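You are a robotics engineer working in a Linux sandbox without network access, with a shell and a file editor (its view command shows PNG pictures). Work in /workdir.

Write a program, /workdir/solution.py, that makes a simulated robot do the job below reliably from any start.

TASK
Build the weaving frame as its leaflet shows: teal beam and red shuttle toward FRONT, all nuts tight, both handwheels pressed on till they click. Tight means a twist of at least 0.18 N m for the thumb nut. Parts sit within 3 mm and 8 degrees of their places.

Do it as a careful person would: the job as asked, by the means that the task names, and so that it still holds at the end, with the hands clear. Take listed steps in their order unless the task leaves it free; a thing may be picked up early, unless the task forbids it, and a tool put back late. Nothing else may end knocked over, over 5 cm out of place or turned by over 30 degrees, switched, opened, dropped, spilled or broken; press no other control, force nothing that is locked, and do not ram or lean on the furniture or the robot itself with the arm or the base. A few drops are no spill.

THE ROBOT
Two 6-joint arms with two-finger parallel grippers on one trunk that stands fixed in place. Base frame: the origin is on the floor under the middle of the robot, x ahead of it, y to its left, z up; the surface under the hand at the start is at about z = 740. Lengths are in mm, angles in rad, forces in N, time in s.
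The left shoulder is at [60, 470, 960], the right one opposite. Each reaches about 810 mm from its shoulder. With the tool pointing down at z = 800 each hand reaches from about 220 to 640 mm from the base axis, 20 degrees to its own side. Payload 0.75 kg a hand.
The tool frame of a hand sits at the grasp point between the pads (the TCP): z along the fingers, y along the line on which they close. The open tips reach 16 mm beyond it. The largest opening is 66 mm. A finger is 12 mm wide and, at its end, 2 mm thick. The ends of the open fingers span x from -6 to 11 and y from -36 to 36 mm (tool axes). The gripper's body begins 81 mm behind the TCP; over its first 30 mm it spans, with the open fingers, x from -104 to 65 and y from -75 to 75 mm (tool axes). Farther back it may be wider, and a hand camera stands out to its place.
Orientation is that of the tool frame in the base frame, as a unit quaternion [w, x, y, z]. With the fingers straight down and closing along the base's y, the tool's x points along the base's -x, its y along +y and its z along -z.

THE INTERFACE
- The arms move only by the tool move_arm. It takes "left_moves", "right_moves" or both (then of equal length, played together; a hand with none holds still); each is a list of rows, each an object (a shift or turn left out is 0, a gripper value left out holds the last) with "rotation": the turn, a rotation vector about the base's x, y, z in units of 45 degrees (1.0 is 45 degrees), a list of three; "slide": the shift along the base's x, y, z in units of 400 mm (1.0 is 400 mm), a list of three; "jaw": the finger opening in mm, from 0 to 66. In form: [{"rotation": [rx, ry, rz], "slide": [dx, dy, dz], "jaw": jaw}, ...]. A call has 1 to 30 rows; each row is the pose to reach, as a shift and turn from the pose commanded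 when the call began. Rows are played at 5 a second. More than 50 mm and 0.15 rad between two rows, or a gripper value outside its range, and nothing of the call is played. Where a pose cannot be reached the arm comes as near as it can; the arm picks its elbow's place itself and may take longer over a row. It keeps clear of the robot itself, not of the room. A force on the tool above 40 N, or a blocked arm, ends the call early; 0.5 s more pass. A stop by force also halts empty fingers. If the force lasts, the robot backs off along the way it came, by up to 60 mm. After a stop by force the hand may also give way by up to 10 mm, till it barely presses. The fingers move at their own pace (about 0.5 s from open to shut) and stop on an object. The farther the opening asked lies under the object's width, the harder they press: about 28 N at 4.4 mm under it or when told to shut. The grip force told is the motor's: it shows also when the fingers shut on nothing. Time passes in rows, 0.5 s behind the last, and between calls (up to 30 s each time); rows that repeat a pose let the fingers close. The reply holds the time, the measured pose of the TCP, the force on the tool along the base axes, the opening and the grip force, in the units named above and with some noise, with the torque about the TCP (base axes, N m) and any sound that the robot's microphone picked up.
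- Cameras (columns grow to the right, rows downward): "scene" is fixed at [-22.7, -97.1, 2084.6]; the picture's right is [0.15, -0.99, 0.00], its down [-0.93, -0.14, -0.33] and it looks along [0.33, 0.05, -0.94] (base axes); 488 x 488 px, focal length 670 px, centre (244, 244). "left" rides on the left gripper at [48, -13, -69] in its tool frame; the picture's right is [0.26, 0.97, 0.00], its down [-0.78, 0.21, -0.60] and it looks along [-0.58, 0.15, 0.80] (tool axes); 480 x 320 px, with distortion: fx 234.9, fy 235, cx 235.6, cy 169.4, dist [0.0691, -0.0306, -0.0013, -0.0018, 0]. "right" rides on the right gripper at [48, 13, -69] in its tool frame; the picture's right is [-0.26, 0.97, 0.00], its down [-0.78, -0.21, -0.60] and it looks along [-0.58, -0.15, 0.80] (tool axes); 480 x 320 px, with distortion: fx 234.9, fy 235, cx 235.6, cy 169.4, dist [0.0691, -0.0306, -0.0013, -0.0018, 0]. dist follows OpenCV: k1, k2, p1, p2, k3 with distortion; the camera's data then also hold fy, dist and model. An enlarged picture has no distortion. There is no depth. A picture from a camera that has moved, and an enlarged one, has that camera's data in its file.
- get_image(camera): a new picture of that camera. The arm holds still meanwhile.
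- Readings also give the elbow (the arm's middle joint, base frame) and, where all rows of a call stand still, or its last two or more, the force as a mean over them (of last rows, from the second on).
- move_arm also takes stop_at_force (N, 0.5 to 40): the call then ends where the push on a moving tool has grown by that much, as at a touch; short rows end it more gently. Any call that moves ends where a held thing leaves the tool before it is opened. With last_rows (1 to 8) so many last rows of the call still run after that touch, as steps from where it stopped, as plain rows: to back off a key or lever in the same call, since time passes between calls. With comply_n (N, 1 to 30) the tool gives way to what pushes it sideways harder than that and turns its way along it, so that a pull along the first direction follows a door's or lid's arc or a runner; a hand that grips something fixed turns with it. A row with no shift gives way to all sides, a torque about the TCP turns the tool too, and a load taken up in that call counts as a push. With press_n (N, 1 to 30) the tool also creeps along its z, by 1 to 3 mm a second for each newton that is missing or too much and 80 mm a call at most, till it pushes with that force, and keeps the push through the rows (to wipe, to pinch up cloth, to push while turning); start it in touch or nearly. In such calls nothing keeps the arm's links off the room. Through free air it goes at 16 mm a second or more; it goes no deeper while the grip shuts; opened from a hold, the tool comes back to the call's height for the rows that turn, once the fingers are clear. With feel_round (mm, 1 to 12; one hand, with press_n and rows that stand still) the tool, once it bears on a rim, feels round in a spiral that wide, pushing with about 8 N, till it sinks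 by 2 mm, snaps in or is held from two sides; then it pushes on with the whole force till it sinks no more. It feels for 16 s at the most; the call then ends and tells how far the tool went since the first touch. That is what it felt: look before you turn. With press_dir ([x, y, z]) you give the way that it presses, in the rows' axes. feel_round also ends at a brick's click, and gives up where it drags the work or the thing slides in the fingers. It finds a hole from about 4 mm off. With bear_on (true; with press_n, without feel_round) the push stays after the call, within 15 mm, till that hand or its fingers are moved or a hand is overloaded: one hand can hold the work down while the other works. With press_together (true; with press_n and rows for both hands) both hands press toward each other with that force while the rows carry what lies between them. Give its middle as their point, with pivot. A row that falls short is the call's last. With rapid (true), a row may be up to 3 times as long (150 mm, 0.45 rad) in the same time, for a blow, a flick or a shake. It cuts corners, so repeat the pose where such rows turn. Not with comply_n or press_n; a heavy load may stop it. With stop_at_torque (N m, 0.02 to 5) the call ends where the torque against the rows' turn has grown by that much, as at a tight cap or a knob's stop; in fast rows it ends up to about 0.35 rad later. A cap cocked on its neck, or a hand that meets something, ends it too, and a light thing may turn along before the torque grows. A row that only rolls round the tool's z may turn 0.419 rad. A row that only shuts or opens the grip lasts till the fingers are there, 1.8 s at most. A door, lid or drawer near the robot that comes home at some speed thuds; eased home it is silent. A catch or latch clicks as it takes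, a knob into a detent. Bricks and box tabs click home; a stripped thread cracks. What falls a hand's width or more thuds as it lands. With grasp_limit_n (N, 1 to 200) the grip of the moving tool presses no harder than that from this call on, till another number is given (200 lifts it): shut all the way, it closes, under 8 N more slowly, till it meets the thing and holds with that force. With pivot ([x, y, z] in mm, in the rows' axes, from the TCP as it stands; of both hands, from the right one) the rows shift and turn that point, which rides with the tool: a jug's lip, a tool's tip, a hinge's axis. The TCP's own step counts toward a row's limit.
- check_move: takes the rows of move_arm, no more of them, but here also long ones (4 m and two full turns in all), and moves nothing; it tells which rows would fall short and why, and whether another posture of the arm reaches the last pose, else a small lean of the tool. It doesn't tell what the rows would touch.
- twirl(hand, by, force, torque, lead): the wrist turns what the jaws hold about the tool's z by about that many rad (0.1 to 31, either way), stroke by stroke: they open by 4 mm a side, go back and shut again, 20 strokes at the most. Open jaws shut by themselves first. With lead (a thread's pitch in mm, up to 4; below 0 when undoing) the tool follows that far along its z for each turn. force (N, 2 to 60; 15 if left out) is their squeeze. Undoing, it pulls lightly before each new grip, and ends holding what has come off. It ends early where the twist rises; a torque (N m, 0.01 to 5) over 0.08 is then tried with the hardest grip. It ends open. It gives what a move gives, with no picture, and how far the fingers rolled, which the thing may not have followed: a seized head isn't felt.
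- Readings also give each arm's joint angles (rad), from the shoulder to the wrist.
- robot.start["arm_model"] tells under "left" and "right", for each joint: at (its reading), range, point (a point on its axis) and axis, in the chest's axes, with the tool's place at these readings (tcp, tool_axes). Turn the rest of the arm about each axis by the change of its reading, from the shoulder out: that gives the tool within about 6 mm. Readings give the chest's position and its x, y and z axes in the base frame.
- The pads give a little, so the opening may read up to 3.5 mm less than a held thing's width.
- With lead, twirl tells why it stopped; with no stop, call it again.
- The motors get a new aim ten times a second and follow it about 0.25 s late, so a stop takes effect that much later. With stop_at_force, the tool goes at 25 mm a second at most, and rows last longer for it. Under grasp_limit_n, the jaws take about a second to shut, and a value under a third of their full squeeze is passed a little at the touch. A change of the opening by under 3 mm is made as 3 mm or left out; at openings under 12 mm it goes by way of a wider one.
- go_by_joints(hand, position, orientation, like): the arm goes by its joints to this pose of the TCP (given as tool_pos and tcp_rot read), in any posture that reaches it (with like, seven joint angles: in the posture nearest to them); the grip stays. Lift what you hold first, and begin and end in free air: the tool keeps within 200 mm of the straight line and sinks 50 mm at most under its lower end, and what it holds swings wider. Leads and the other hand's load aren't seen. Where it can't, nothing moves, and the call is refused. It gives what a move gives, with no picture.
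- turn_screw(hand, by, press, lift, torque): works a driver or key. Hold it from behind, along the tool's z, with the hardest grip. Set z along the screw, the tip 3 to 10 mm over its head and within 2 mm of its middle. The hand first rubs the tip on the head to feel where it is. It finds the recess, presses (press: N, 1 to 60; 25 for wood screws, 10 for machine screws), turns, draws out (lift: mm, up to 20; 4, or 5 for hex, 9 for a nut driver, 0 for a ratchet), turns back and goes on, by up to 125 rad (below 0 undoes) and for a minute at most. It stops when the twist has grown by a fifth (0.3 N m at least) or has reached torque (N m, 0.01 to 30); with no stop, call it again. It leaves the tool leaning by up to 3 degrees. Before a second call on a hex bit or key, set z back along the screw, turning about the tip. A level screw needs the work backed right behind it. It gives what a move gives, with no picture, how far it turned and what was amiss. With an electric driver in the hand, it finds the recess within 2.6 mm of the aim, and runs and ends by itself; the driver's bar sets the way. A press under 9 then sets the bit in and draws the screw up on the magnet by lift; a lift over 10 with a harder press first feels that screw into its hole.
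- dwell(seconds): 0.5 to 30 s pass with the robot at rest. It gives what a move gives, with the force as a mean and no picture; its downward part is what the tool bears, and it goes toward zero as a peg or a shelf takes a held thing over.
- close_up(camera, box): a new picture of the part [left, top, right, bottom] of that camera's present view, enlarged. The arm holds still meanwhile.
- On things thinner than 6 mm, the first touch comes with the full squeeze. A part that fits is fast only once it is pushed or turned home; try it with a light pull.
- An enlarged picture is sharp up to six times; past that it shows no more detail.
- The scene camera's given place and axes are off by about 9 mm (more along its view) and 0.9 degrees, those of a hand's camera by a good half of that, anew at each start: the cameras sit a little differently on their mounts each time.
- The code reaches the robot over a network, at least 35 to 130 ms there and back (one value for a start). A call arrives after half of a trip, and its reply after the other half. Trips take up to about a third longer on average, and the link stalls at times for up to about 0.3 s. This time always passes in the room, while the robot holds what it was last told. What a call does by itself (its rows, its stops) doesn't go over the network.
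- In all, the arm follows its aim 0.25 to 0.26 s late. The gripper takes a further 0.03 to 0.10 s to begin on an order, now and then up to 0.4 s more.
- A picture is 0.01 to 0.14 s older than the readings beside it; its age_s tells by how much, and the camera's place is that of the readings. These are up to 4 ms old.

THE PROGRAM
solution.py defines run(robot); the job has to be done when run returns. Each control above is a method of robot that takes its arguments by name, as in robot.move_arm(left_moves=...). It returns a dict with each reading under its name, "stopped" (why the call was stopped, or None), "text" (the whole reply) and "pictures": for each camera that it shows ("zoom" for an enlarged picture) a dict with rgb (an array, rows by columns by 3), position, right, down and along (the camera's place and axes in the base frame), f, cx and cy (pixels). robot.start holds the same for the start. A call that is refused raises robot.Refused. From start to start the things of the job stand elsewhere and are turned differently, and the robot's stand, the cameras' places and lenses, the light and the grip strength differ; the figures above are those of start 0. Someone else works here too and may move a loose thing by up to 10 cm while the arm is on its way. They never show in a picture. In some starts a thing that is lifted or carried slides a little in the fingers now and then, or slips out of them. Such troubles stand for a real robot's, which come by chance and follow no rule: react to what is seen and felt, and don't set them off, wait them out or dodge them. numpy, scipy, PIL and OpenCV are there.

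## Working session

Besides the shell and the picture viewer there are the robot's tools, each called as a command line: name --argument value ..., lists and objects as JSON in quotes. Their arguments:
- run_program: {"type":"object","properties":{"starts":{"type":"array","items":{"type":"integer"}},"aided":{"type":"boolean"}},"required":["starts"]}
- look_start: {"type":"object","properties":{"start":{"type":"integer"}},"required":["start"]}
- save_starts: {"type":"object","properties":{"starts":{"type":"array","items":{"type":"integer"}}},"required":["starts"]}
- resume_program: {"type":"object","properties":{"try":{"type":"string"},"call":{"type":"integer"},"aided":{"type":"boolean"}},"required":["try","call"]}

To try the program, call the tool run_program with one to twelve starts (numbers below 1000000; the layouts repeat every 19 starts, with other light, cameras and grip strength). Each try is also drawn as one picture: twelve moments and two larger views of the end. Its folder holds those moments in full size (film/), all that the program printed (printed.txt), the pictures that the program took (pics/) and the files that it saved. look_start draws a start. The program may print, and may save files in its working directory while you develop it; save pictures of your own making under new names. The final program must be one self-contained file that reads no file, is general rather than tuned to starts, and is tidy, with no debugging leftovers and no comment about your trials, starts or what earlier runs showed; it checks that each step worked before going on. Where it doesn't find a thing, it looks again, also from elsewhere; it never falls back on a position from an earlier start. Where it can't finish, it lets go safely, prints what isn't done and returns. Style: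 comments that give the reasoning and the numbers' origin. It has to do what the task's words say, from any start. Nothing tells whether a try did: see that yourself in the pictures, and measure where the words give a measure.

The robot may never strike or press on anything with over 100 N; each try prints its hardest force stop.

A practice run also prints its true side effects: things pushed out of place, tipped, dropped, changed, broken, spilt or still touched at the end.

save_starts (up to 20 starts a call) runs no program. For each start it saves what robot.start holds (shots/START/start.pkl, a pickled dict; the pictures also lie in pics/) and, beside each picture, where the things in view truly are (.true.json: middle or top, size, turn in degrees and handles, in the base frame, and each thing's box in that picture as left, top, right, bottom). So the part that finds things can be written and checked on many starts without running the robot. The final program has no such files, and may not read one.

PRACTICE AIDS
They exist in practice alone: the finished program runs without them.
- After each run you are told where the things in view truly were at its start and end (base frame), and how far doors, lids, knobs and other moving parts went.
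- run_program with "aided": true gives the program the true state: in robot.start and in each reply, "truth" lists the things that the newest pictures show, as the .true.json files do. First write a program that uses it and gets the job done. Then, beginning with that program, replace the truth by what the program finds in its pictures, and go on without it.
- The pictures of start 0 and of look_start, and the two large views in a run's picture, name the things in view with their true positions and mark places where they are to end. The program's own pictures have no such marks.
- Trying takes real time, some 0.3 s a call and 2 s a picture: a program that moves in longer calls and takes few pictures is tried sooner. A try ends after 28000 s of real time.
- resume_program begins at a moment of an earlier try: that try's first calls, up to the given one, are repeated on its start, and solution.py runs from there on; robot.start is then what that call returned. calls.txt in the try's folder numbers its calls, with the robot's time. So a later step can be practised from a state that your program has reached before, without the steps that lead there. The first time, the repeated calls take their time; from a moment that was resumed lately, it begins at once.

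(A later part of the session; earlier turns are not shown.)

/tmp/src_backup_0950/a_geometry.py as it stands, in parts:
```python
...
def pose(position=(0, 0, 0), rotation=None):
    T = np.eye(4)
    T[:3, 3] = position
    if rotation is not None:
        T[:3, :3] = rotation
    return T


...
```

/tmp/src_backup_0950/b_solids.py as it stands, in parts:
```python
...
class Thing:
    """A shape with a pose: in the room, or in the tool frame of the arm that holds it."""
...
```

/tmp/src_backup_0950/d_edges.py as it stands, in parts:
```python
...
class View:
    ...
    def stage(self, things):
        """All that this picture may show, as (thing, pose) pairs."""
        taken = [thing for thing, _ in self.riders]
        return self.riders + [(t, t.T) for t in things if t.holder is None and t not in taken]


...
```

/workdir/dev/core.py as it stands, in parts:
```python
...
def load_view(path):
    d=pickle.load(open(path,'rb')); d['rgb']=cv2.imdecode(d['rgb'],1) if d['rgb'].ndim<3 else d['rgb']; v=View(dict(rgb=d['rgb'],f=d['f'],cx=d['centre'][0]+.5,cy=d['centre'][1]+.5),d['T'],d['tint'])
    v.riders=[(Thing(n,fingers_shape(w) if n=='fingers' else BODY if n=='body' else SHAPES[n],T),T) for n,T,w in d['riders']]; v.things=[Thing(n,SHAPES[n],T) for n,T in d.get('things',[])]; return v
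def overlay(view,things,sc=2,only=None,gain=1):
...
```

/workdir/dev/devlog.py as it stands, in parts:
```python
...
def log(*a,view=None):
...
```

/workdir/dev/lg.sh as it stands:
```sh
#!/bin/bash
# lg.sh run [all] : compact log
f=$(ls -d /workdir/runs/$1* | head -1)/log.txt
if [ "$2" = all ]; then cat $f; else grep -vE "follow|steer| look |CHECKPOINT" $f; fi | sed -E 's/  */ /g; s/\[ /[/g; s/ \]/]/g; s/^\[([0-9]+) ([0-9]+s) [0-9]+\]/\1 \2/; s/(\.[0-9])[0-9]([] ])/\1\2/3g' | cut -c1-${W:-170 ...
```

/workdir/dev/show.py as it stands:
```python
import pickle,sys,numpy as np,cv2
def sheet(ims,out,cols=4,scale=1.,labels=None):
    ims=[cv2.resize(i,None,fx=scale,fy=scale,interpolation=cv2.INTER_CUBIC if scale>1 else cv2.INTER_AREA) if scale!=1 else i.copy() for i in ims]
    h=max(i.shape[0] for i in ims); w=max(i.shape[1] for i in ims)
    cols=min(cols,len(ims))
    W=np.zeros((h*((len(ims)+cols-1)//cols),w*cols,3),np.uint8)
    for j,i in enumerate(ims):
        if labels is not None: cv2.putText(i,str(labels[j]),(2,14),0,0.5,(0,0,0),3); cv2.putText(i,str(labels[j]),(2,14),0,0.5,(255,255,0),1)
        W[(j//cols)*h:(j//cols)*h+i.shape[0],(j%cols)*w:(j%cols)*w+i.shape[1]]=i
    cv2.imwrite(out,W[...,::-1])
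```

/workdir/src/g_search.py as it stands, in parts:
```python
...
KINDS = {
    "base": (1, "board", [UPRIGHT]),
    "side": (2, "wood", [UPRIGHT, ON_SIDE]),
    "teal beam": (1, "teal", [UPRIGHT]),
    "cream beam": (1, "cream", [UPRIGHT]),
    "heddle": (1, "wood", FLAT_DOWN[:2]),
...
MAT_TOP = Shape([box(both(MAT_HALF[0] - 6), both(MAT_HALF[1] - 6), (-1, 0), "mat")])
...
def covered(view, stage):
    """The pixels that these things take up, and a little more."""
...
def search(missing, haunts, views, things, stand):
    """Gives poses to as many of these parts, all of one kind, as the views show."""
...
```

```bash
cd /workdir; for s in 45 53 40; do echo == $s; W=170 dev/lg.sh 049_start$s | awk '/MOVE (shuttle|shed)/{f=1} f' | grep -E "MOVE|peck|lowered|SEATED. (shu|shed)|TROUBLE|gripped|watch" | head -44 | cut -d' ' -f1,3- | cut -c1-120; done
```

```text
== 45
1214 MOVE shuttle right 3.47 to [-30. 0.] lean [0. -0.26 -0.9]
1223 gripped 9.9 6
1226 watch 102 [5.04] [[-0.05 0.6 -0.7]]
1229 peck 0 height 31.98 True [6.35 1.9 -31.9 21.4 -48.7 -4.1]
1242 lowered 15.5 of 15.5 owed 5.55 [0.2 -0.45 -15.5 1.9 -8.8 -0.8] [-1.3 -0.2 0.3]
1244 peck 1 height 15.26 False [1.17 -0.3 -15.2 -12.4 -5.1 -0.5]
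1251 lowered 6.63 of 7.0 owed 2.33 [0.0 0.1 -6.6 1.0 2.1 -0.5] [-1.2 -0.7 1.2]
1253 peck 2 height 7.08 False [1.2 0.89 -7.0 4.3 0.3 -3.5]
1256 SEATED? shuttle True 1.28 [-0.42 -0.1 0.3 10.7 24.9 6.5]
1256 MOVE shed stick right 3.47 to [30. 0.] lean [0. 0. -1.]
1265 gripped 5.1 6
1268 watch 62 [3.23] [[0.64 -0.4 -0.6]]
1271 peck 0 height 37.7 True [3.61 2.89 -37.7 8.4 -27.0 12.0]
1278 lowered 15.47 of 15.5 owed 0 [0.59 -0.2 -15.4 7.4 -6.4 -2.5] [-1.0 -2.7 1.]
1280 peck 1 height 15.27 False [1.34 0.1 -15.2 2.6 -21.5 -1.5]
1287 lowered 5.79 of 7.0 owed 2.01 [0.2 0.1 -5.7 16.0 -19.5 3.3] [-3.2 -3.5 1.8]
1289 peck 2 height 6.04 False [0.17 0.6 -6.0 17.6 -6.2 -1.4]
1292 SEATED? shed stick True 0.76 [0.31 0.0 -0.0 -3.0 -6.7 5.1]
1299 SEATED? shuttle True 3.68 [0.63 -1.5 1.2 -4.0 -4.6 23.9]
1299 SEATED? shed stick False 0.0 [0. 0. 0. 0. 0. 0.]
1302 SEATED? shed stick True 2.06 [-1.46 1.0 0.3 9.4 26.2 0.1]
== 53
1479 MOVE shuttle right 4.93 to [-30. 0.] lean [0. 0.26 -0.9]
1488 gripped 9.9 6
1491 watch 142 [1.98] [[0.63 -0.3 -0.6]]
1494 peck 0 height 33.77 False [1.77 1.2 -33.7 11.4 8.4 5.4]
1503 lowered 15.02 of 15.5 owed 2.78 [0.7 -0.7 -15.0 0.6 -6. -1.2] [-0.8 -1.5 1.2]
1505 peck 1 height 14.88 False [1.06 0.0 -14.8 -9.8 -11.9 -1.7]
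1511 lowered 5.05 of 7.0 owed 0 [0.08 0.7 -5.0 0.4 -15.4 -1.7] [-3.2 -4.5 0.7]
1513 peck 2 height 5.07 False [0.41 1.3 -5.0 -3.4 -11.8 -1.3]
1516 SEATED? shuttle True 1.47 [-0.04 -0.5 0.6 -23.3 -28.0 3.9]
1516 MOVE shed stick right 4.94 to [30. 0.] lean [0. 0.26 -0.9]
1524 gripped 4.8 6
1527 watch 54 [4.01] [[0.38 -0.3 -0.8]]
1530 peck 0 height 36.73 True [0.91 1.1 -36.7 0.0 38.3 -17.0]
1539 lowered 15.66 of 15.5 owed 4.9 [-1.45 -0.7 -15.6 3.7 5.6 -3.4] [0.8 0.5 0.7]
1541 peck 1 height 16.29 False [-1.37 -0.5 -16.2 -26.0 4.9 -6.0]
1553 lowered 11.89 of 7.0 owed 11.72 [-0.2 -0.2 -11.8 -25.2 -20.0 -1.3] [-0. -0.3 6.6]
1555 peck 2 height 14.41 True [-1.05 -0.6 -14.4 -62.2 14.2 5.1]
1565 lowered 35.39 of 15.5 owed 11.94 [-0.7 -0.3 -35.3 3.9 5.6 -0.8] [-1.1 -1.2 0.5]
1567 peck 3 height 35.25 False [-0.64 -1.4 -35.2 -0.9 7.6 -0.2]
1588 lowered 15.48 of 15.5 owed 4.89 [-1.2 -1.7 -15.4 18.2 0.1 -1.6] [5.3 5.9 8.5]
1590 peck 4 height 13.05 True [-0.22 -0.3 -13.0 56.1 -38.1 -6.8]
1607 lowered 16.57 of 15.5 owed 6.58 [-1.7 -1.8 -16.5 1.8 -0.0 0.7] [1.8 1.8 8.7]
1609 peck 5 height 16.15 False [-1.26 -0.9 -16.1 14.8 -12.2 11.9]
1609 lowered 16.15 of 7.0 owed 0.0 [-1.41 -0.3 -16.1 14.9 -12.1 15.6] [1.8 1.8 8.7]
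1611 peck 6 height 16.38 True [-1.38 -1.2 -16.3 15.3 -13.8 12.1]
1625 lowered 17.49 of 15.5 owed 11.01 [-1.3 -1.4 -17.4 -6.5 2.5 1.5] [-1.4 -2.3 5.]
1627 peck 7 height 16.17 False [-0.72 -0.5 -16.1 15.3 -14.4 -0.7]
1637 lowered 15.75 of 7.0 owed 11.78 [-0.5 -0.3 -15.7 13.8 -19.8 1.0] [-2.1 -2.1 7.2]
1639 peck 8 height 15.69 False [-0.64 -0.4 -15.6 23.8 -19.6 1.9]
1652 lowered 14.47 of 7.0 owed 11.66 [0.2 0.7 -14.4 34.1 -26.3 -2.7] [-0.4 -1.8 6.5]
1654 peck 9 height 0.5 True [2.45 7.39 -0.5 267.0 -110.9 23.8]
1671 lowered 15.98 of 15.5 owed 10.32 [-1.1 -0.3 -15.9 -10.7 -14.3 2.5] [1.5 -0.1 5.6]
1673 peck 10 height 24.12 True [0.2 -1.46 -24.1 -147.9 66.9 -10.0]
1684 lowered 15.09 of 15.5 owed 1.15 [0.8 1.0 -15.0 11.3 -13.9 -1.7] [-0.9 -1.3 1.3]
1686 peck 11 height 17.94 True [3.34 1.9 -17.9 -14.5 -69.5 -12.2]
1704 lowered 16.96 of 15.5 owed 11.3 [-0.66 -0.7 -16.9 5.9 1.3 -1.] [2.7 2.7 5.]
1706 peck 12 height 15.56 True [-1.1 0.45 -15.5 24.4 -11.8 10.9]
1723 lowered 12.01 of 15.5 owed 5.72 [0.3 2.9 -12.0 9.4 -4.2 1.9] [-2.1 -4.0 1.2]
1725 peck 13 height 9.9 True [-0.96 4.93 -9.9 40.9 -18.3 20.7]
1725 TROUBLE the shed stick does not go in
1732 MOVE shed stick right 12.21 to [-28. -245. 16.6] lean [0. 0.5 -0.87]
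1736 lowered 8.59 of 0.5 owed 0.0 [1.01 -0.3 -8.5 -10.4 -9.1 3.4] [-2.4 -3.2 10.5]
1739 MOVE shed stick right 4.94 to [30. 0.] lean [0. -0.26 -0.9]
1748 gripped 0.0 6
== 40
1117 MOVE shuttle right 3.41 to [-30. 0.] lean [0. -0.26 -0.9]
1120 TROUBLE something unknown lies on the mat
1130 MOVE shuttle right 3.42 to [-30. 0.] lean [0. 0.26 -0.9]
1137 gripped 9.8 6
1141 watch 120 [3.24] [[0.66 -0.4 -0.6]]
1144 peck 0 height 37.28 False [1.93 -1. -37.2 -11.1 -4.2 8.2]
1152 lowered 14.98 of 15.5 owed 0.62 [0.1 -0.5 -14.9 4.8 -2.9 -2.1] [-0.4 -2. 0.4]
1154 peck 1 height 14.63 False [-0.11 -1.5 -14.6 12.8 9.6 -5.5]
1160 lowered 7.22 of 7.0 owed 2.01 [-0.1 -1.2 -7.2 20.3 5.3 4.2] [-1.5 -2.1 0.9]
1162 peck 2 height 6.96 False [-0.45 -1.2 -6.9 14.2 6.0 2.5]
1165 SEATED? shuttle True 2.11 [1.34 0.6 0.4 4.8 -39.8 -2.5]
1165 MOVE shed stick right 4.0 to [30. 0.] lean [0. -0.26 -0.97]
1173 gripped 4.9 6
1177 watch 35 [5.51] [[0.05 0.6 -0.7]]
1180 peck 0 height 34.71 False [-0.13 2.2 -34.7 6.0 -14.1 7.0]
1189 lowered 15.77 of 15.5 owed 3.35 [-0.6 -1.3 -15.7 -3.7 -2.9 0.6] [-0.7 -0.6 1.7]
1191 peck 1 height 15.35 True [-1.21 -2.8 -15.3 -37.7 -3.8 -1.0]
1201 lowered 15.45 of 15.5 owed 1.55 [0.1 -0.2 -15.4 2.9 -0.9 -0.3] [-2.8 -2.4 0.1]
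1203 peck 2 height 16.47 False [-0.77 0.9 -16.4 32.8 -7.6 1.0]
1209 lowered 7.49 of 7.0 owed 0.22 [0.5 -0.3 -7.4 33.6 -10.9 -1.3] [-2.0 -3.1 0.7]
1211 peck 3 height 7.49 False [-0.09 -0.5 -7.4 34.8 -10.7 1.5]
1214 SEATED? shed stick True 1.46 [0.12 0.2 -1.0 5. -20.7 2.6]
1222 SEATED? shuttle False 0.0 [0. 0. 0. 0. 0. 0.]
1224 SEATED? shuttle False 0.0 [0. 0. 0. 0. 0. 0.]
1226 SEATED? shuttle False 0.0 [0. 0. 0. 0. 0. 0.]
1228 SEATED? shuttle False 0.0 [0. 0. 0. 0. 0. 0.]
1228 TROUBLE the shuttle does not sit in its place
1244 SEATED? shuttle False 0.0 [0. 0. 0. 0. 0. 0.]
1246 SEATED? shuttle True 4.5 [1.96 -1.68 2.8 5.3 -72.4 -3.1]
1248 SEATED? shuttle False 0.0 [0. 0. 0. 0. 0. 0.]
1250 SEATED? shuttle False 0.0 [0. 0. 0. 0. 0. 0.]
1250 TROUBLE the shuttle does not sit in its place
1266 SEATED? shuttle True 1.48 [0.6 -0.51 1.0 1.5 -20.6 -0.7]
1266 SEATED? shed stick True 1.0 [0.27 0.15 -0.6 2. -4.2 3.3]
```

```bash
cd /workdir/dev; cat v.py; W=170 ./lg.sh 049_start45 all | awk '/MOVE shuttle/{f=1} f' | grep -E " look |SEATED. (shu|shed)|measure (shu|shed)" | cut -d' ' -f1,3- | cut -c1-100 | tail -32
```

```text
# usage: v.py run n n n ... [s=scale] [raw] : overlays of what the program believed when it took these views
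from core import *
run=glob.glob('/workdir/runs/'+sys.argv[1]+'*')[0]; ns=[int(a) for a in sys.argv[2:] if a.isdigit()]
sc=([float(a[2:]) for a in sys.argv if a.startswith('s=')]+[1.5 if len(ns)<=4 else 1])[0]
ims=[]
for n in ns:
    v=load_view(f'{run}/views/{n:03d}.pkl'); g=min(2,110/np.median(v.rgb)) if np.median(v.rgb)<110 else 1
    ims.append(cv2.resize(np.clip(v.rgb*g,0,255).astype(np.uint8),None,fx=sc,fy=sc,interpolation=cv2.INTER_CUBIC) if 'raw' in sys.argv else overlay(v,v.things,sc=sc,gain=g,only=list(KINDS)))
sheet(ims,'/workdir/pics/a.png',cols=max(1,int(1500/(480*sc))),labels=ns)
1252 #207 look left True [0.2 -0. -0.3 -0.5 0.9 0.2] 1
1253 #208 look right True [-0.1 -0.1 0. 0.7 -0.1 1.] 0
1253 measure shuttle 1 tries 9 0.57 [0.35 -0.4 0.2 -5.3 -1.6 -5.8]
1256 #209 look left True [0.2 -0.3 -0. 0.7 0.9 0.4] 1
1256 measure shuttle 1 tries 10 0.56 [-0.42 -0.1 0.3 10.7 24.9 6.5]
1256 SEATED? shuttle True 1.28 [-0.42 -0.1 0.3 10.7 24.9 6.5]
1260 #210 look right True [-0.4 0.3 -0.1 0.6 0.2 -2.] 3
1260 measure shed stick 1 tries 3 0.7 [-0.18 -0.22 -0.2 -0.8 8.8 -0.9]
1267 #211 look right True [-0.3 -0.3 -0.3 -0.1 -0.9 0.6] 2
1267 measure shed stick 1 tries 0 0.8 [0.28 0.19 -1.2 7.2 -24.5 0.]
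1270 #212 look left True [-0.5 0.3 0.3 -1.7 -1.3 -0.2] 3
1271 #213 look right True [-0.5 -0.1 0. 1.3 -0. 1.] 2
1271 measure shed stick 1 tries 8 0.6 [0.01 0.43 0.8 -12.1 -0.4 -2.6]
1279 #214 look left True [-0.5 0.3 0. -1.4 -1.2 -0.5] 2
1280 #215 look right True [-0.5 -0.1 -0.1 0.2 -0. 1.2] 2
1280 measure shed stick 1 tries 11 0.55 [-0.26 0.9 -0.3 2.6 11.2 -1.0]
1288 #216 look left True [-0.2 0.1 0. -0.6 -0.8 -0.7] 1
1289 #217 look right True [-0.8 -0.3 0.2 1.1 -0.3 0.3] 5
1289 measure shed stick 1 tries 10 0.57 [-0.24 0.1 0.0 3.0 -2.6 -1.0]
1292 #218 look left True [-0.6 0.3 0.1 -1. -0.8 -0.2] 3
1292 measure shed stick 1 tries 3 0.71 [0.31 0.0 -0.0 -3.0 -6.7 5.1]
1292 SEATED? shed stick True 0.76 [0.31 0.0 -0.0 -3.0 -6.7 5.1]
1295 #219 look right False [0. 0. 0. 0. 0. 0.] False
1297 #220 look right False [0. 0. 0. 0. 0. 0.] False
1299 #221 look right False [0. 0. 0. 0. 0. 0.] False
1299 measure shuttle 1 tries 8 0.61 [0.63 -1.5 1.2 -4.0 -4.6 23.9]
1299 SEATED? shuttle True 3.68 [0.63 -1.5 1.2 -4.0 -4.6 23.9]
1299 measure shed stick 1 tries 12 0.44 [2.34 -0.2 -0.7 -39.6 -108.8 4.2]
1299 SEATED? shed stick False 0.0 [0. 0. 0. 0. 0. 0.]
1302 #222 look left True [-1. 0.7 0.3 -0.5 -0.6 -1.1] 4
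1302 measure shed stick 1 tries 6 0.69 [-1.46 1.0 0.3 9.4 26.2 0.1]
1302 SEATED? shed stick True 2.06 [-1.46 1.0 0.3 9.4 26.2 0.1]
```

```bash
cd /workdir/dev; python v.py 049_start45 207 209 218 222 raw s=1.5
```

```text
(no output)
```

View /workdir/pics/a.png

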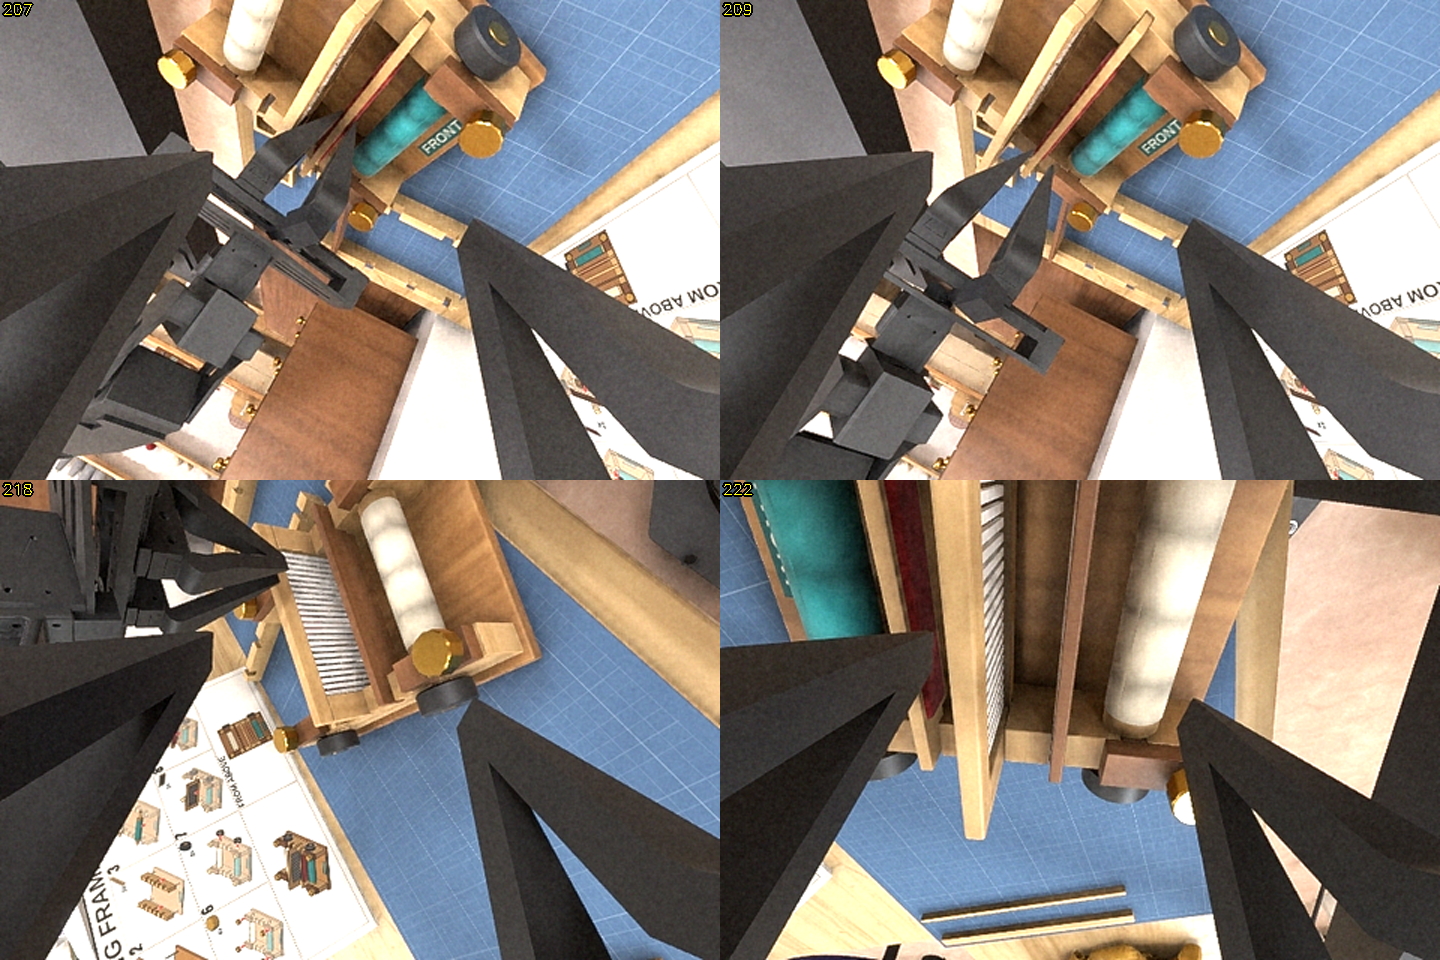

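```bash
cd /workdir/dev; cat > stats.py <<'E'
import sys,glob,re,collections
pre=sys.argv[1]; tot=collections.defaultdict(list); tr=collections.Counter()
for d in sorted(glob.glob(f'/workdir/runs/{pre}*')):
    ev=[];cur=None
    for l in open(d+'/log.txt'):
        m=re.match(r'\[(\d+) (\d+)s (\d+)\] (.*)',l)
        if not m: continue
        c,t,w,x=int(m[1]),int(m[2]),int(m[3]),m[4]
        if x.startswith('MOVE'):
            n=re.match(r'MOVE (.*) (left|right) ',x); seat=len(re.search(r'to \[([^]]*)\]',x)[1].split())==2
            cur=dict(n=n[1].split()[-1 if 'beam' in n[1] else 0][:5]+('' if seat else '~'),t=t,w=w,c=c,p=0,tr='');ev.append(cur)
        elif x.startswith('PLAN') and x.rstrip().split('] ')[-2].endswith('['): cur=dict(n='drag',t=t,w=w,c=c,p=0,tr='');ev.append(cur)
        elif x.startswith('TROUBLE'):
            tr[re.sub(r'[\d.]+','#',x[8:])]+=1
            if cur: cur['tr']+='!'
        elif 'peck' in x and cur: cur['p']+=1
    for a,b in zip(ev,ev[1:]+[dict(t=t,w=w)]): tot[a['n']].append((b['t']-a['t'],b['w']-a['w']))
    print(d.split('_')[-1][5:],' '.join(f"{e['n']}{e['p'] or ''}{e['tr'][:3]}" for e in ev))
import numpy as np
print({k:(len(v),int(np.median([a for a,b in v])),int(np.median([b for a,b in v]))) for k,v in tot.items()})
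if len(sys.argv)>2:
    for k,v in tr.most_common(): print(v,k)
E
python stats.py 049 t
```

```text
38 side3 nut~ drag nut~ drag side3 beam5 beam4 cap3 cap! cap! cap3 cap! cap4 drag drag cap3 nut2 nut2 nut2 nut~! nut~! nut~ nut2!! wheel! wheel! wheel wheel heddl7 shed3 shutt3
39 side! side3 nut~ nut~ drag side7 beam4 beam! beam4 cap4 cap3 cap3 drag cap~ cap~ cap! cap4 nut! nut2 nut2 nut~ nut2 drag nut~ nut! nut2 wheel! wheel! wheel!!!
40 side3 nut~ nut~ drag side5 beam4 beam4 cap5 cap3 cap3 drag drag cap~ cap~! cap~ cap3 nut2 nut2 nut5 drag nut~! nut~ nut2 wheel wheel heddl7 shutt! shutt3 shed4!!
41 side! side! side! side! side! side! side3 side~ side3 beam4 beam4 cap3 cap5 nut~ drag cap4 cap12 nut2 nut2 nut2 drag drag! drag nut~ nut2 wheel wheel! wheel heddl! heddl8 shutt3 shed3
42 
43 side3 side3!!!
45 side3 side3 beam4 beam4 cap! cap3 cap6 cap3 nut~ drag! drag drag cap~ cap~ cap3 nut2 nut2 nut2 drag nut~ nut! nut2! wheel~ wheel~ wheel~ wheel wheel~ wheel~ wheel~ wheel heddl3 shutt3 shed3
47 side! side6 side3 beam! beam! beam4 nut~ drag beam! beam! beam4 cap3 cap3 cap3 drag cap3 nut2 nut2 nut2 nut~ nut2 drag wheel! wheel! wheel! wheel! wheel! wheel! wheel! wheel! wheel! wheel!
48 side3 nut~ nut~ drag side5 beam4 beam4 cap3 cap! cap5 drag drag cap~! cap~ cap3 cap~ cap~ cap~ cap! cap3 nut2 nut2 nut2 nut~ nut2 wheel! wheel! wheel! wheel! wheel! wheel! wheel! wheel! wheel! wheel! wheel! wheel!
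51 side3 drag! side~ side4 beam4 beam5 cap3 nut~ nut~ nut~ cap12! cap8 drag cap3 drag cap~!!!
53 side! side7 side! side3 beam4 nut~ nut~ nut~ drag! drag beam5 cap3 cap11! drag! drag cap3 cap3 drag cap4 nut2 nut2 nut2 nut~ drag nut2!! wheel wheel! wheel! wheel drag heddl! heddl5 shutt3 shed14! shed~ shed! shed14! shed12!!
56 side3 side3 beam! beam! beam! beam4 beam4 cap3 cap8 nut~ drag cap3 cap~ cap10 nut2 nut! nut2 nut! nut! nut2 nut~ nut! nut2 wheel! wheel! wheel! wheel! wheel! wheel! wheel! wheel!
{'side': (32, 50, 52), 'nut~': (31, 30, 27), 'drag': (36, 34, 78), 'beam': (28, 37, 45), 'cap': (48, 46, 70), 'nut': (43, 158, 355), 'wheel': (48, 12, 15), 'heddl': (7, 59, 85), 'shed': (8, 124, 121), 'shutt': (6, 42, 64), 'cap~': (14, 31, 34), 'side~': (2, 24, 22), 'wheel~': (6, 35, 35), 'shed~': (1, 16, 20)}
27 no free way for the right arm
21 the frame is not to be found
15 no way to bring the side to its place
12 something unknown lies on the mat
12 no way to bring the cap to its place
6 the nut is not where it was
5 the wheel does not sit in its place
5 the fingers did not get round the base
5 the teal beam is not where it was
4 the fingers did not get round the cap
4 a nut is not on its stud
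4 the wheel does not click on its stub
4 the fingers did not get round the nut
3 the cap is not where it was
2 the left arm was held up on its way
2 the shuttle does not sit in its place
2 the shed stick does not go in
1 the nut lies otherwise than planned for
1 no free way for the left arm
1 the fingers did not get round the cream beam
1 a move was refused: row # steps farther than a row can; nothing moved
1 the fingers did not get round the heddle
1 the left arm does not get the side over its place
1 the cap does not show in the hand
1 the cap does not go in
1 the fingers did not get round the side
1 the cap has turned too far in the fingers
1 the heddle does not show in the hand
1 the fingers shut to # mm on the shed stick
1 the shed stick does not sit in its place
1 no way to bring the shed stick to its place
```

```bash
cd /workdir; for s in 38 39 40 41 45 47 48 51 53 56; do W=200 dev/lg.sh 049_start$s all | grep -B4 -E "TROUBLE (something|the .* is not where)" | grep -E " look |odd|measure|TROUBLE" | cut -d' ' -f3- | sed -E 's/look (left|right) //; s/\[[^]]*\] [0-9]+$//; s/TROUBLE/!/; s/(measure .*) 1 tries ([0-9]+ [-0-9.]+) .*/\1 \2/' | tr '\n' ' ' | sed -E "s/(mat|was) /\1\n$s /g" | sed "1s/^/$s /"; echo; done | grep '!'
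```

```text
38 #140 True  measure nut 12 0.09 ! the nut is not where it was
39 #93 True  measure cap 12 0.49 ! the cap is not where it was
39 #103 True  measure nut 12 0.06 ! the nut is not where it was
39 #155 True  measure nut 12 0.45 ! the nut is not where it was
40 #145 True  measure nut 12 0.05 ! the nut is not where it was
40 #191 True  measure shuttle 0 0.76 odd 347.8 ! something unknown lies on the mat
41 #17 True  measure side 0 1.05 odd 354.82 ! something unknown lies on the mat
41 #20 True  measure side 0 0.84 odd 438.8 ! something unknown lies on the mat
41 #23 True  measure side 0 0.87 odd 505.83 ! something unknown lies on the mat
41 #26 True  measure side 0 0.85 odd 512.39 ! something unknown lies on the mat
41 #29 False  measure side 0 0.75 odd 384.59 ! something unknown lies on the mat
41 #32 False  measure side 0 0.82 odd 329.09 ! something unknown lies on the mat
41 #180 True  measure wheel 0 0.79 odd 219.2 ! something unknown lies on the mat
45 #43 True  measure cap 12 0.01 ! the cap is not where it was
45 #139 True  measure nut 12 0.41 ! the nut is not where it was
47 #17 True  measure side 0 1.05 odd 338.79 ! something unknown lies on the mat
47 #38 True  measure cream beam 0 0.87 odd 218.15 ! something unknown lies on the mat
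47 #42 True  measure cream beam 0 0.96 odd 231.16 ! something unknown lies on the mat
47 #60 True  measure teal beam 12 0.43 ! the teal beam is not where it was
47 #65 True  measure teal beam 12 0.44 ! the teal beam is not where it was
51 #118 True  measure cap 12 -0.0 ! the cap is not where it was
53 #18 True  measure side 0 0.79 odd 311.89 ! something unknown lies on the mat
56 #29 True  measure teal beam 12 0.47 ! the teal beam is not where it was
56 #32 True  measure teal beam 12 0.5 ! the teal beam is not where it was
56 #35 True  measure teal beam 12 0.42 ! the teal beam is not where it was
56 #158 True  measure nut 12 0.08 ! the nut is not where it was
```

```bash
cd /workdir/dev; cat > vv.py <<'E'
# usage: vv.py prefix start:n start:n ... [s=] [raw] [odd]
from core import *
pre=sys.argv[1]; items=[a.split(':') for a in sys.argv[2:] if ':' in a]
sc=([float(a[2:]) for a in sys.argv if a.startswith('s=')]+[1])[0]; ims=[]
for s,n in items:
    v=load_view(f'/workdir/runs/{pre}_start{s}/views/{int(n):03d}.pkl'); g=min(2,110/np.median(v.rgb)) if np.median(v.rgb)<110 else 1
    im=cv2.resize(np.clip(v.rgb*g,0,255).astype(np.uint8),None,fx=sc,fy=sc,interpolation=cv2.INTER_CUBIC) if 'raw' in sys.argv or 'odd' in sys.argv else overlay(v,v.things,sc=sc,gain=g,only=list(KINDS))
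    if 'odd' in sys.argv:
        taken = cv2.dilate(np.uint8(covered(v, v.stage(v.things))), np.ones((15, 15))) > 0
        odd = covered(v, [(Thing("mat's top", MAT_TOP), pose())]) & ~taken & ~v.blue
        m=cv2.resize(cv2.erode(np.uint8(odd), np.ones((7, 7))),None,fx=sc,fy=sc,interpolation=0)
        cv2.drawContours(im,cv2.findContours(m,0,1)[0],-1,(255,0,0),1)
    ims.append(im)
sheet(ims,'/workdir/pics/a.png',cols=max(1,int(1500/(480*sc))),labels=[':'.join(i) for i in items])
E
python vv.py 049 40:191 41:17 41:26 41:180 47:17 47:38 53:18 38:140 39:103 odd; sed -n 1,60p ../src/d_edges.py
```

```text
# ======================================================================================
# Measuring in pictures: the edges that the shapes predict are looked for across
# themselves, and poses are shifted until both agree. Poses are in the mat's frame.
# ======================================================================================

UNKNOWN = -1
LOG_FLOOR = 12.0  # keeps the grain of dark pixels out of their logarithm


def chroma(rgb):
    """Two colour coordinates that shading leaves nearly unchanged."""
    v = np.log(rgb + LOG_FLOOR)
    return v @ np.array([[1, -1.5], [0, 3], [-1, -1.5]], v.dtype)


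CHROMAS = chroma(PALETTE)
# How far a material's chroma may stray; the last entry is for an unknown background.
TONE_SPREAD = np.array([{"hole": 0.5, "mirror": 0.5, "brass": 0.25, "red": 0.35, "teal": 0.3,
                         "label": 0.25}.get(m, 0.16) for m in MATERIALS] + [9.0])
BRIGHTNESS = np.log(PALETTE.mean(1) + LOG_FLOOR)
TELLTALES = [MATERIALS.index(m) for m in ("hole", "label", "tongue")]


def bluish(rgb):
    """The mat is the only blue thing about."""
    v = cv2.GaussianBlur(rgb, (0, 0), 0.8) + 4
    return (v[..., 2] > 1.12 * v[..., 0]) & (v[..., 2] > 1.04 * v[..., 1]) & (v[..., 2] > 30)


class View:
    """An undistorted picture, the camera's pose, and what rode with the robot then."""

    def __init__(self, picture, T, tint=None):
        raw = picture["rgb"].astype(np.float32)
        self.f, self.T = picture["f"], T
        self.centre = np.array([picture["cx"], picture["cy"]]) - 0.5
        self.size = np.array(raw.shape[1::-1])
        self.blue = bluish(raw)
        self.tint = np.ones(3) if tint is None else tint
        if self.blue.mean() > 0.04:
            gain = PALETTE[0] / np.median(raw[self.blue], 0)
            self.tint = gain / gain.mean()
        self.rgb = raw * self.tint.astype(np.float32)
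        self.riders = []  # the hands and their loads at that moment, as (thing, pose)

    def project(self, points):
        c = (points - self.T[:3, 3]) @ self.T[:3, :3]
        return c[..., :2] / np.maximum(c[..., 2:], 1.0) * self.f + self.centre

    def depth(self, points):
        return (points - self.T[:3, 3]) @ self.T[:3, 2]

    def rays(self, pixels):
        """Rays whose length counts depth along the camera's axis."""
        return np.c_[(pixels - self.centre) / self.f, np.ones(len(pixels))] @ self.T[:3, :3].T

    def holds(self, pixels, margin):
        return ((pixels >= margin) & (pixels <= self.size - 1 - margin)).all(-1)
```

View /workdir/pics/a.png

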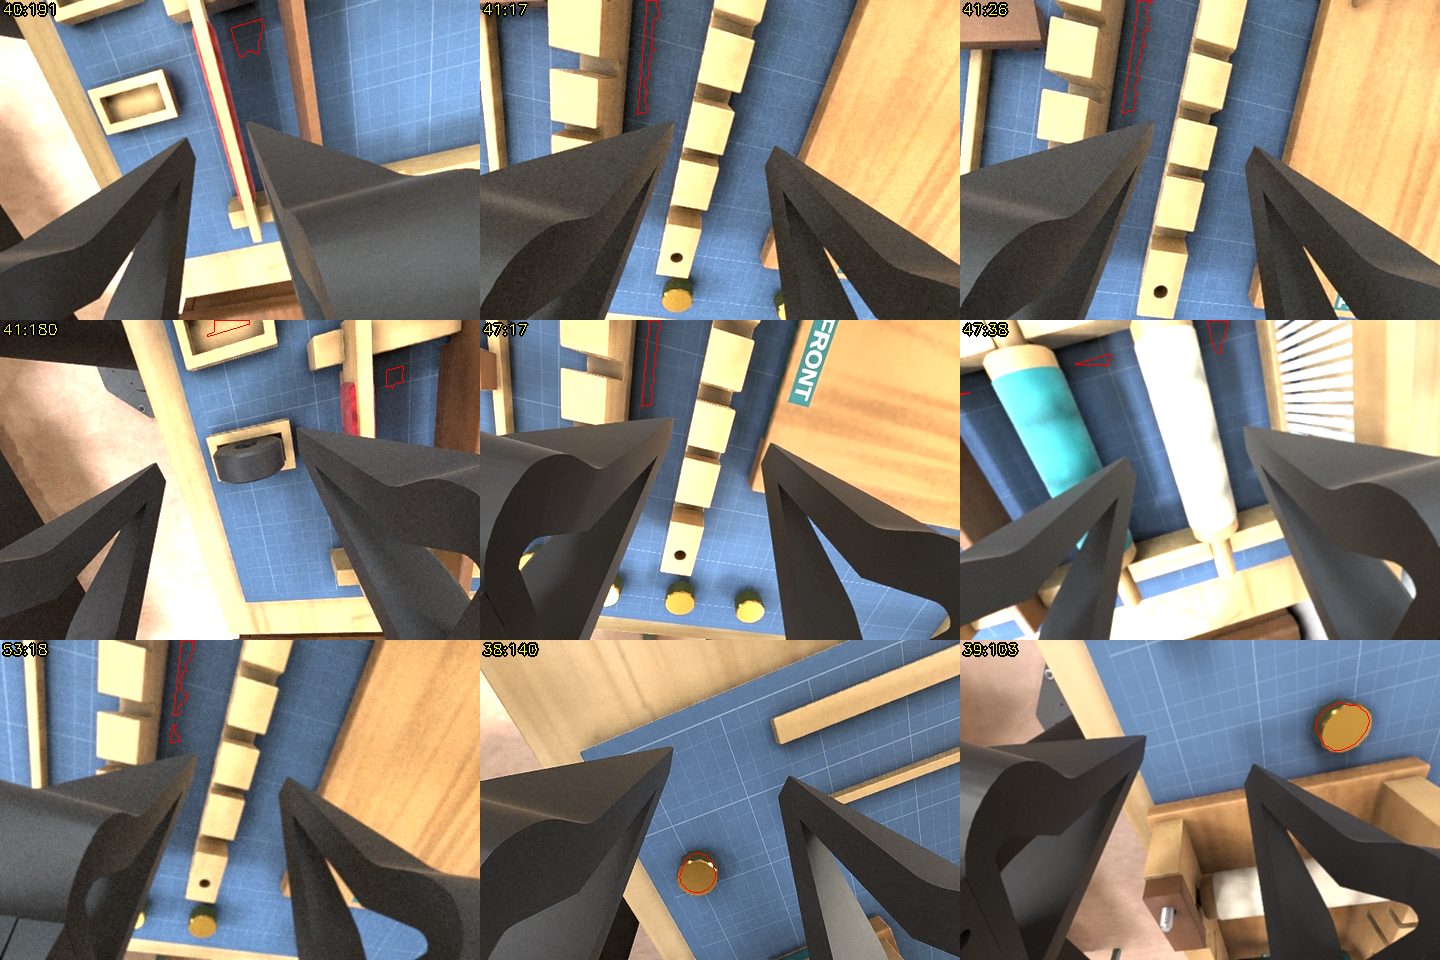

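```bash
cd /workdir/dev; python vv.py 049 39:93 39:155 45:139 47:60 56:29 56:35 s=1.5; sed -n 60,292p ../src/d_edges.py
```

```text
    def colours(self, pixels, image=None):
        grid = pixels.reshape(len(pixels), -1, 2).astype(np.float32)
        image = self.rgb if image is None else image
        values = cv2.remap(image, grid, None, cv2.INTER_LINEAR, None, cv2.BORDER_REPLICATE)
        return values.reshape(pixels.shape[:-1] + image.shape[2:])

    def stage(self, things):
        """All that this picture may show, as (thing, pose) pairs."""
        taken = [thing for thing, _ in self.riders]
        return self.riders + [(t, t.T) for t in things if t.holder is None and t not in taken]


def cast(stage, origin, rays):
    """What each ray meets first: depth, place in the stage, material and surface normal."""
    depth = np.full(len(rays), 1e5)
    which, material = np.full((2, len(rays)), UNKNOWN)
    normal = np.zeros((len(rays), 3))
    ways = unit(rays)

    def meets(towards, radius, subset):
        far = np.linalg.norm(towards)
        return far <= radius or ways[subset] @ towards > np.sqrt(far ** 2 - radius ** 2)

    everyone = np.arange(len(rays))
    for k, (thing, T) in enumerate(stage):
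        shape = thing.shape
        near = everyone[meets(carry(T, shape.middle) - origin, shape.radius, everyone)].ravel()
        if not len(near):
            continue
        start = (origin - T[:3, 3]) @ T[:3, :3]
        for solid, centre, radius in zip(shape.solids, carry(T, shape.centres), shape.radii):
            chosen = near[meets(centre - origin, radius, near)].ravel()
            if not len(chosen):
                continue
            slope = rays[chosen] @ (T[:3, :3] @ solid.normals.T)
            slope[slope == 0] = 1e-12
            cross = (solid.offsets - solid.normals @ start) / slope
            entries = np.where(slope < 0, cross, -1e9)
            entry = entries.max(1)
            leave = np.where(slope > 0, cross, 1e9).min(1)
            hit = (entry > 1) & (entry < leave) & (entry < depth[chosen])
            rows = chosen[hit]
            depth[rows], which[rows], material[rows] = entry[hit], k, solid.material
            normal[rows] = solid.normals[entries[hit].argmax(1)] @ T[:3, :3].T
    return depth, which, material, normal


def outline(view, shape, T, spacing):
    """Points on the creases and silhouettes that face the camera, with the direction
    across each in the picture, and the edge that each lies on."""
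    sight = (view.T[:3, 3] - T[:3, 3]) @ T[:3, :3] - shape.ends.mean(1)
    facing = (np.einsum("eki,ei->ek", shape.sides, sight) > 0).sum(1)
    edges = np.flatnonzero((facing == 1) | ((facing == 2) & ~shape.round))
    ends = carry(T, shape.ends[edges])
    ahead = view.depth(ends).min(1) > 5
    edges, ends = edges[ahead], ends[ahead]
    along = np.diff(view.project(ends), axis=1)[:, 0]
    # Marks are spread evenly over all edges in a row, so that short facets get their share.
    bounds = np.r_[0, np.cumsum(np.minimum(np.linalg.norm(along, axis=1), 600))]
    marks = np.arange(spacing / 2, bounds[-1], spacing)
    k = np.searchsorted(bounds, marks) - 1
    share = ((marks - bounds[k]) / (bounds[k + 1] - bounds[k]))[:, None]
    points = ends[k, 0] * (1 - share) + ends[k, 1] * share
    return points, unit(along[k])[:, ::-1] * (1, -1), edges[k]


class Marks:
    """Points on lines of known shape, each with the places across its line where the
    picture shows such a line (found, in px) and how much they look like it (likeness)."""

    STEP = 0.5  # px between the samples of a profile

    def _peaks(self, signal, span):
        """Keeps the signal's maxima that lie within the span, to a fraction of a step."""
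        places = (np.arange(signal.shape[1]) - signal.shape[1] // 2) * self.STEP
        before, after = np.roll(signal, 1, 1), np.roll(signal, -1, 1)
        peak = (signal >= before) & (signal > after) & (np.abs(places) < span[:, None])
        peak[:, [0, -1]] = False
        bend = np.minimum(before - 2 * signal + after, -1e-6)
        self.found = places + np.clip((before - after) / bend / 2, -0.5, 0.5) * self.STEP
        self.likeness = self.likeness * peak

    def pull(self):
        """Pixels that each point moves across its edge per mm of shift in the room."""
        view = self.view
        lean = ((view.project(self.points) - view.centre) * self.across).sum(1) / view.f
        return (np.c_[self.across, -lean] * self.scale[:, None]) @ view.T[:3, :3].T

    def jacobian(self, pivot):
        pull = self.pull()
        return np.c_[pull, np.cross(self.points - pivot, pull)]

    def nearest(self, predicted, blur):
        """For each point the best edge near its predicted offset: offset and weight."""
        weight = self.likeness / (1 + ((self.found - predicted[:, None]) / blur) ** 2) ** 2
        best = weight.argmax(1)[:, None]
        return (np.take_along_axis(v, best, 1)[:, 0] for v in (self.found, weight))


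class Edges(Marks):
    """The visible edge points of one thing in one view, and how well each place across
    them looks like the expected edge."""

    def __init__(self, view, stage, thing, reach, spacing=4.0):
        own = [t for t, _ in stage].index(thing)
        self.view, self.T = view, stage[own][1]
        points, across, edge = outline(view, thing.shape, self.T, spacing)
        pixels = view.project(points)
        inside = view.holds(pixels, 4)
        points, across, pixels, edge = (v[inside] for v in (points, across, pixels, edge))
        depth, n = view.depth(points), len(points)
        # One ray tells whether the edge is hidden, and one to either side what it divides.
        rays = view.rays(np.r_[pixels - 1.5 * across, pixels + 1.5 * across, pixels])
        met, which, material, normal = cast(stage, view.T[:3, 3], rays)
        spots, normal = (rays * met[:, None]).reshape(3, n, 3), normal.reshape(3, n, 3)[:2]
        hidden = met[2 * n:] < depth - 0.6
        met, which, material = (v.reshape(3, n)[:2] for v in (met, which, material))
        crowded = ((which != own) & (met < depth - 3 - 8 * depth / view.f)).any(0)
        bent = (normal[0] * normal[1]).sum(1) < 0.7
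        stepped = np.abs(((spots[1] - spots[0]) * normal).sum(2)).min(0) > 1.5
        keep = (~hidden & ~crowded & (which == own).any(0)
                & ((material[0] != material[1]) | bent | stepped))
        self.points, self.across, self.edge = points[keep], across[keep], edge[keep]
        self.material, self.up = material[:, keep], normal[:, keep, 2]
        self.count = len(self.points)
        if self.count:
            self.scale = view.f / depth[keep]  # px per mm
            self._profile(pixels[keep], reach)

    def _profile(self, pixels, reach):
        """reach: how far to look, in mm."""
        span = np.clip(reach * self.scale, 2.5, 24)
        half = int(span.max() / self.STEP) + 1
        line = np.arange(-half - 5, half + 6) * self.STEP
        middle = pixels[:, None] + self.across[:, None] * line[None, :, None]
        along = (self.across[:, ::-1] * (1, -1))[:, None]
        rgb = sum(self.view.colours(middle + along * s) for s in (-1, 0, 1)) / 3
        slope = np.linalg.norm(rgb[:, 7:-3] - rgb[:, 3:-7], axis=2)
        level = (rgb[:, 7:-3] + rgb[:, 3:-7]).mean(2) / 2
        strength = slope / (level + 30)
        tone = chroma(rgb)
        change = np.linalg.norm(np.diff(CHROMAS[self.material], axis=0)[0], axis=1)
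        misfit = 0
        for material, found in zip(self.material, (tone[:, :-10], tone[:, 10:])):
            # Sheen and deep shade make a colour paler.
            pure = CHROMAS[material][:, None]
            share = np.clip((found * pure).sum(2) / (pure ** 2).sum(2), 0.6, 1.1)
            off = np.linalg.norm(found - share[..., None] * pure, axis=2)
            misfit = misfit + (off / (TONE_SPREAD[material] + 0.12 * change)[:, None]) ** 2
        # Light falls from above, so an upward face is brighter than an upright one.
        bright = BRIGHTNESS[self.material] + 0.5 * np.clip(self.up, 0, 1)
        rise = np.where((self.material == UNKNOWN).any(0), 0, bright[1] - bright[0])
        found_rise = np.log((rgb[:, 9:-1].mean(2) + LOG_FLOOR) / (rgb[:, 1:-9].mean(2) + LOG_FLOOR))
        wrong_way = np.maximum(-found_rise * np.sign(rise)[:, None], 0)
        misfit = misfit + (wrong_way * np.abs(rise)[:, None] / 0.06) ** 2
        self.likeness = strength ** 2 / (strength ** 2 + 0.15 ** 2) / (1 + misfit / 4) ** 2
        self._peaks(slope, span)
        # Edges between like surfaces often fail to show, and count less.
        self.expect = np.clip(change / 0.6 + np.abs(rise), 0.15, 1.0)
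        self.expect[(self.material == MATERIALS.index("mirror")).any(0)] *= 0.6


def settle(rows, prior_step, prior_doubt, reach, step=None):
    """The step that brings marks onto what the pictures show, and its covariance.
    rows: (marks, jacobian) pairs. Far edges are let go as the estimate firms up."""
    prior = np.linalg.inv(prior_doubt)
    step = np.zeros(len(prior)) if step is None else step
    for share in (0.5, 0.35, 0.25, 0.15, 0.1):
        information, push = prior.copy(), prior @ prior_step
        for marks, slopes in rows:
            blur = np.maximum(share * reach * marks.scale, 0.6)
            found, weight = marks.nearest(slopes @ step, blur[:, None])
            # Neighbouring points share their errors, so each counts as 0.7 px and 0.3 mm.
            weight = weight * marks.expect / (0.7 ** 2 + (0.3 * marks.scale) ** 2)
            information += (slopes.T * weight) @ slopes
            push += slopes.T @ (weight * found)
        step = np.linalg.solve(information, push)
    return step, np.linalg.inv(information)


def agreement(rows, step):
    """About the share of the expected edges that the pictures show; less where only few
    are expected. Holes, the label and a cap's tongue tell which way round a part lies, and
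    count extra."""
    seen, expected = np.zeros((2, 1 + len(TELLTALES)))
    for marks, slopes in rows:
        _, weight = marks.nearest(slopes @ step, np.maximum(0.6 * marks.scale, 1.3)[:, None])
        counts = marks.expect * np.array([np.ones(marks.count)] + [
            (marks.material == material).any(0) for material in TELLTALES])
        seen += counts @ np.minimum(weight / 0.4, 1)
        expected += counts.sum(1)
    extra = (seen[1:] - expected[1:] / 2) / (expected[1:] + 3)
    return seen[0] / (expected[0] + 5) + 0.25 * extra.sum()


def sweep(rows, steps, blur):
    """Tries all these steps and returns the one that lays most marks on likely edges."""
    score = np.zeros(len(steps))
    for marks, slopes in rows:
        some = np.arange(0, marks.count, 1 + marks.count // 150)
        width = max(blur * np.median(marks.scale) / marks.STEP, 1.5)
        spread = cv2.dilate(marks.likeness[some].astype(np.float32), np.ones((1, int(width) | 1)))
        spread = np.pad(cv2.GaussianBlur(spread, (4 * int(width) + 1, 1), width / 2), ((0, 0), (1, 1)))
        places = np.rint(slopes[some] @ steps.T / marks.STEP).astype(int) + spread.shape[1] // 2
        hits = np.take_along_axis(spread, np.clip(places, 0, spread.shape[1] - 1), 1)
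        score += marks.expect[some] @ hits * marks.count / len(some)
    return steps[score.argmax()]


def fit(group, views, things, spread, reaches, poses=None, search=None, start=None):
    """Shifts and turns a group of things, as one, onto their edges in the views.

    start, spread: the first thing's pose beforehand and its covariance. poses: where to begin.
    search: steps to try out first. Returns the new poses, their covariance and the agreement."""
    poses = [thing.world for thing in group] if poses is None else poses
    start = poses[0] if start is None else start
    others = [[(t, T) for t, T in view.stage(things) if t not in group] for view in views]
    for round_, reach in enumerate(reaches):
        rows = []
        for view, rest in zip(views, others):
            stage = rest + list(zip(group, poses))
            for thing in group:
                edges = Edges(view, stage, thing, reach, 3.0 if reach < 3 else 5.0)
                if edges.count:
                    rows.append((edges, edges.jacobian(poses[0][:3, 3])))
        step = None
        if search is not None and round_ == 0:
            step, reach = sweep(rows, search, 1.5), 3.0
        step, doubt = settle(rows, gap(poses[0], start), spread, reach, step)
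        motion = nudge(poses[0], step) @ inverse(poses[0])
        poses = [motion @ T for T in poses]
    return poses, doubt, agreement(rows, step)
```

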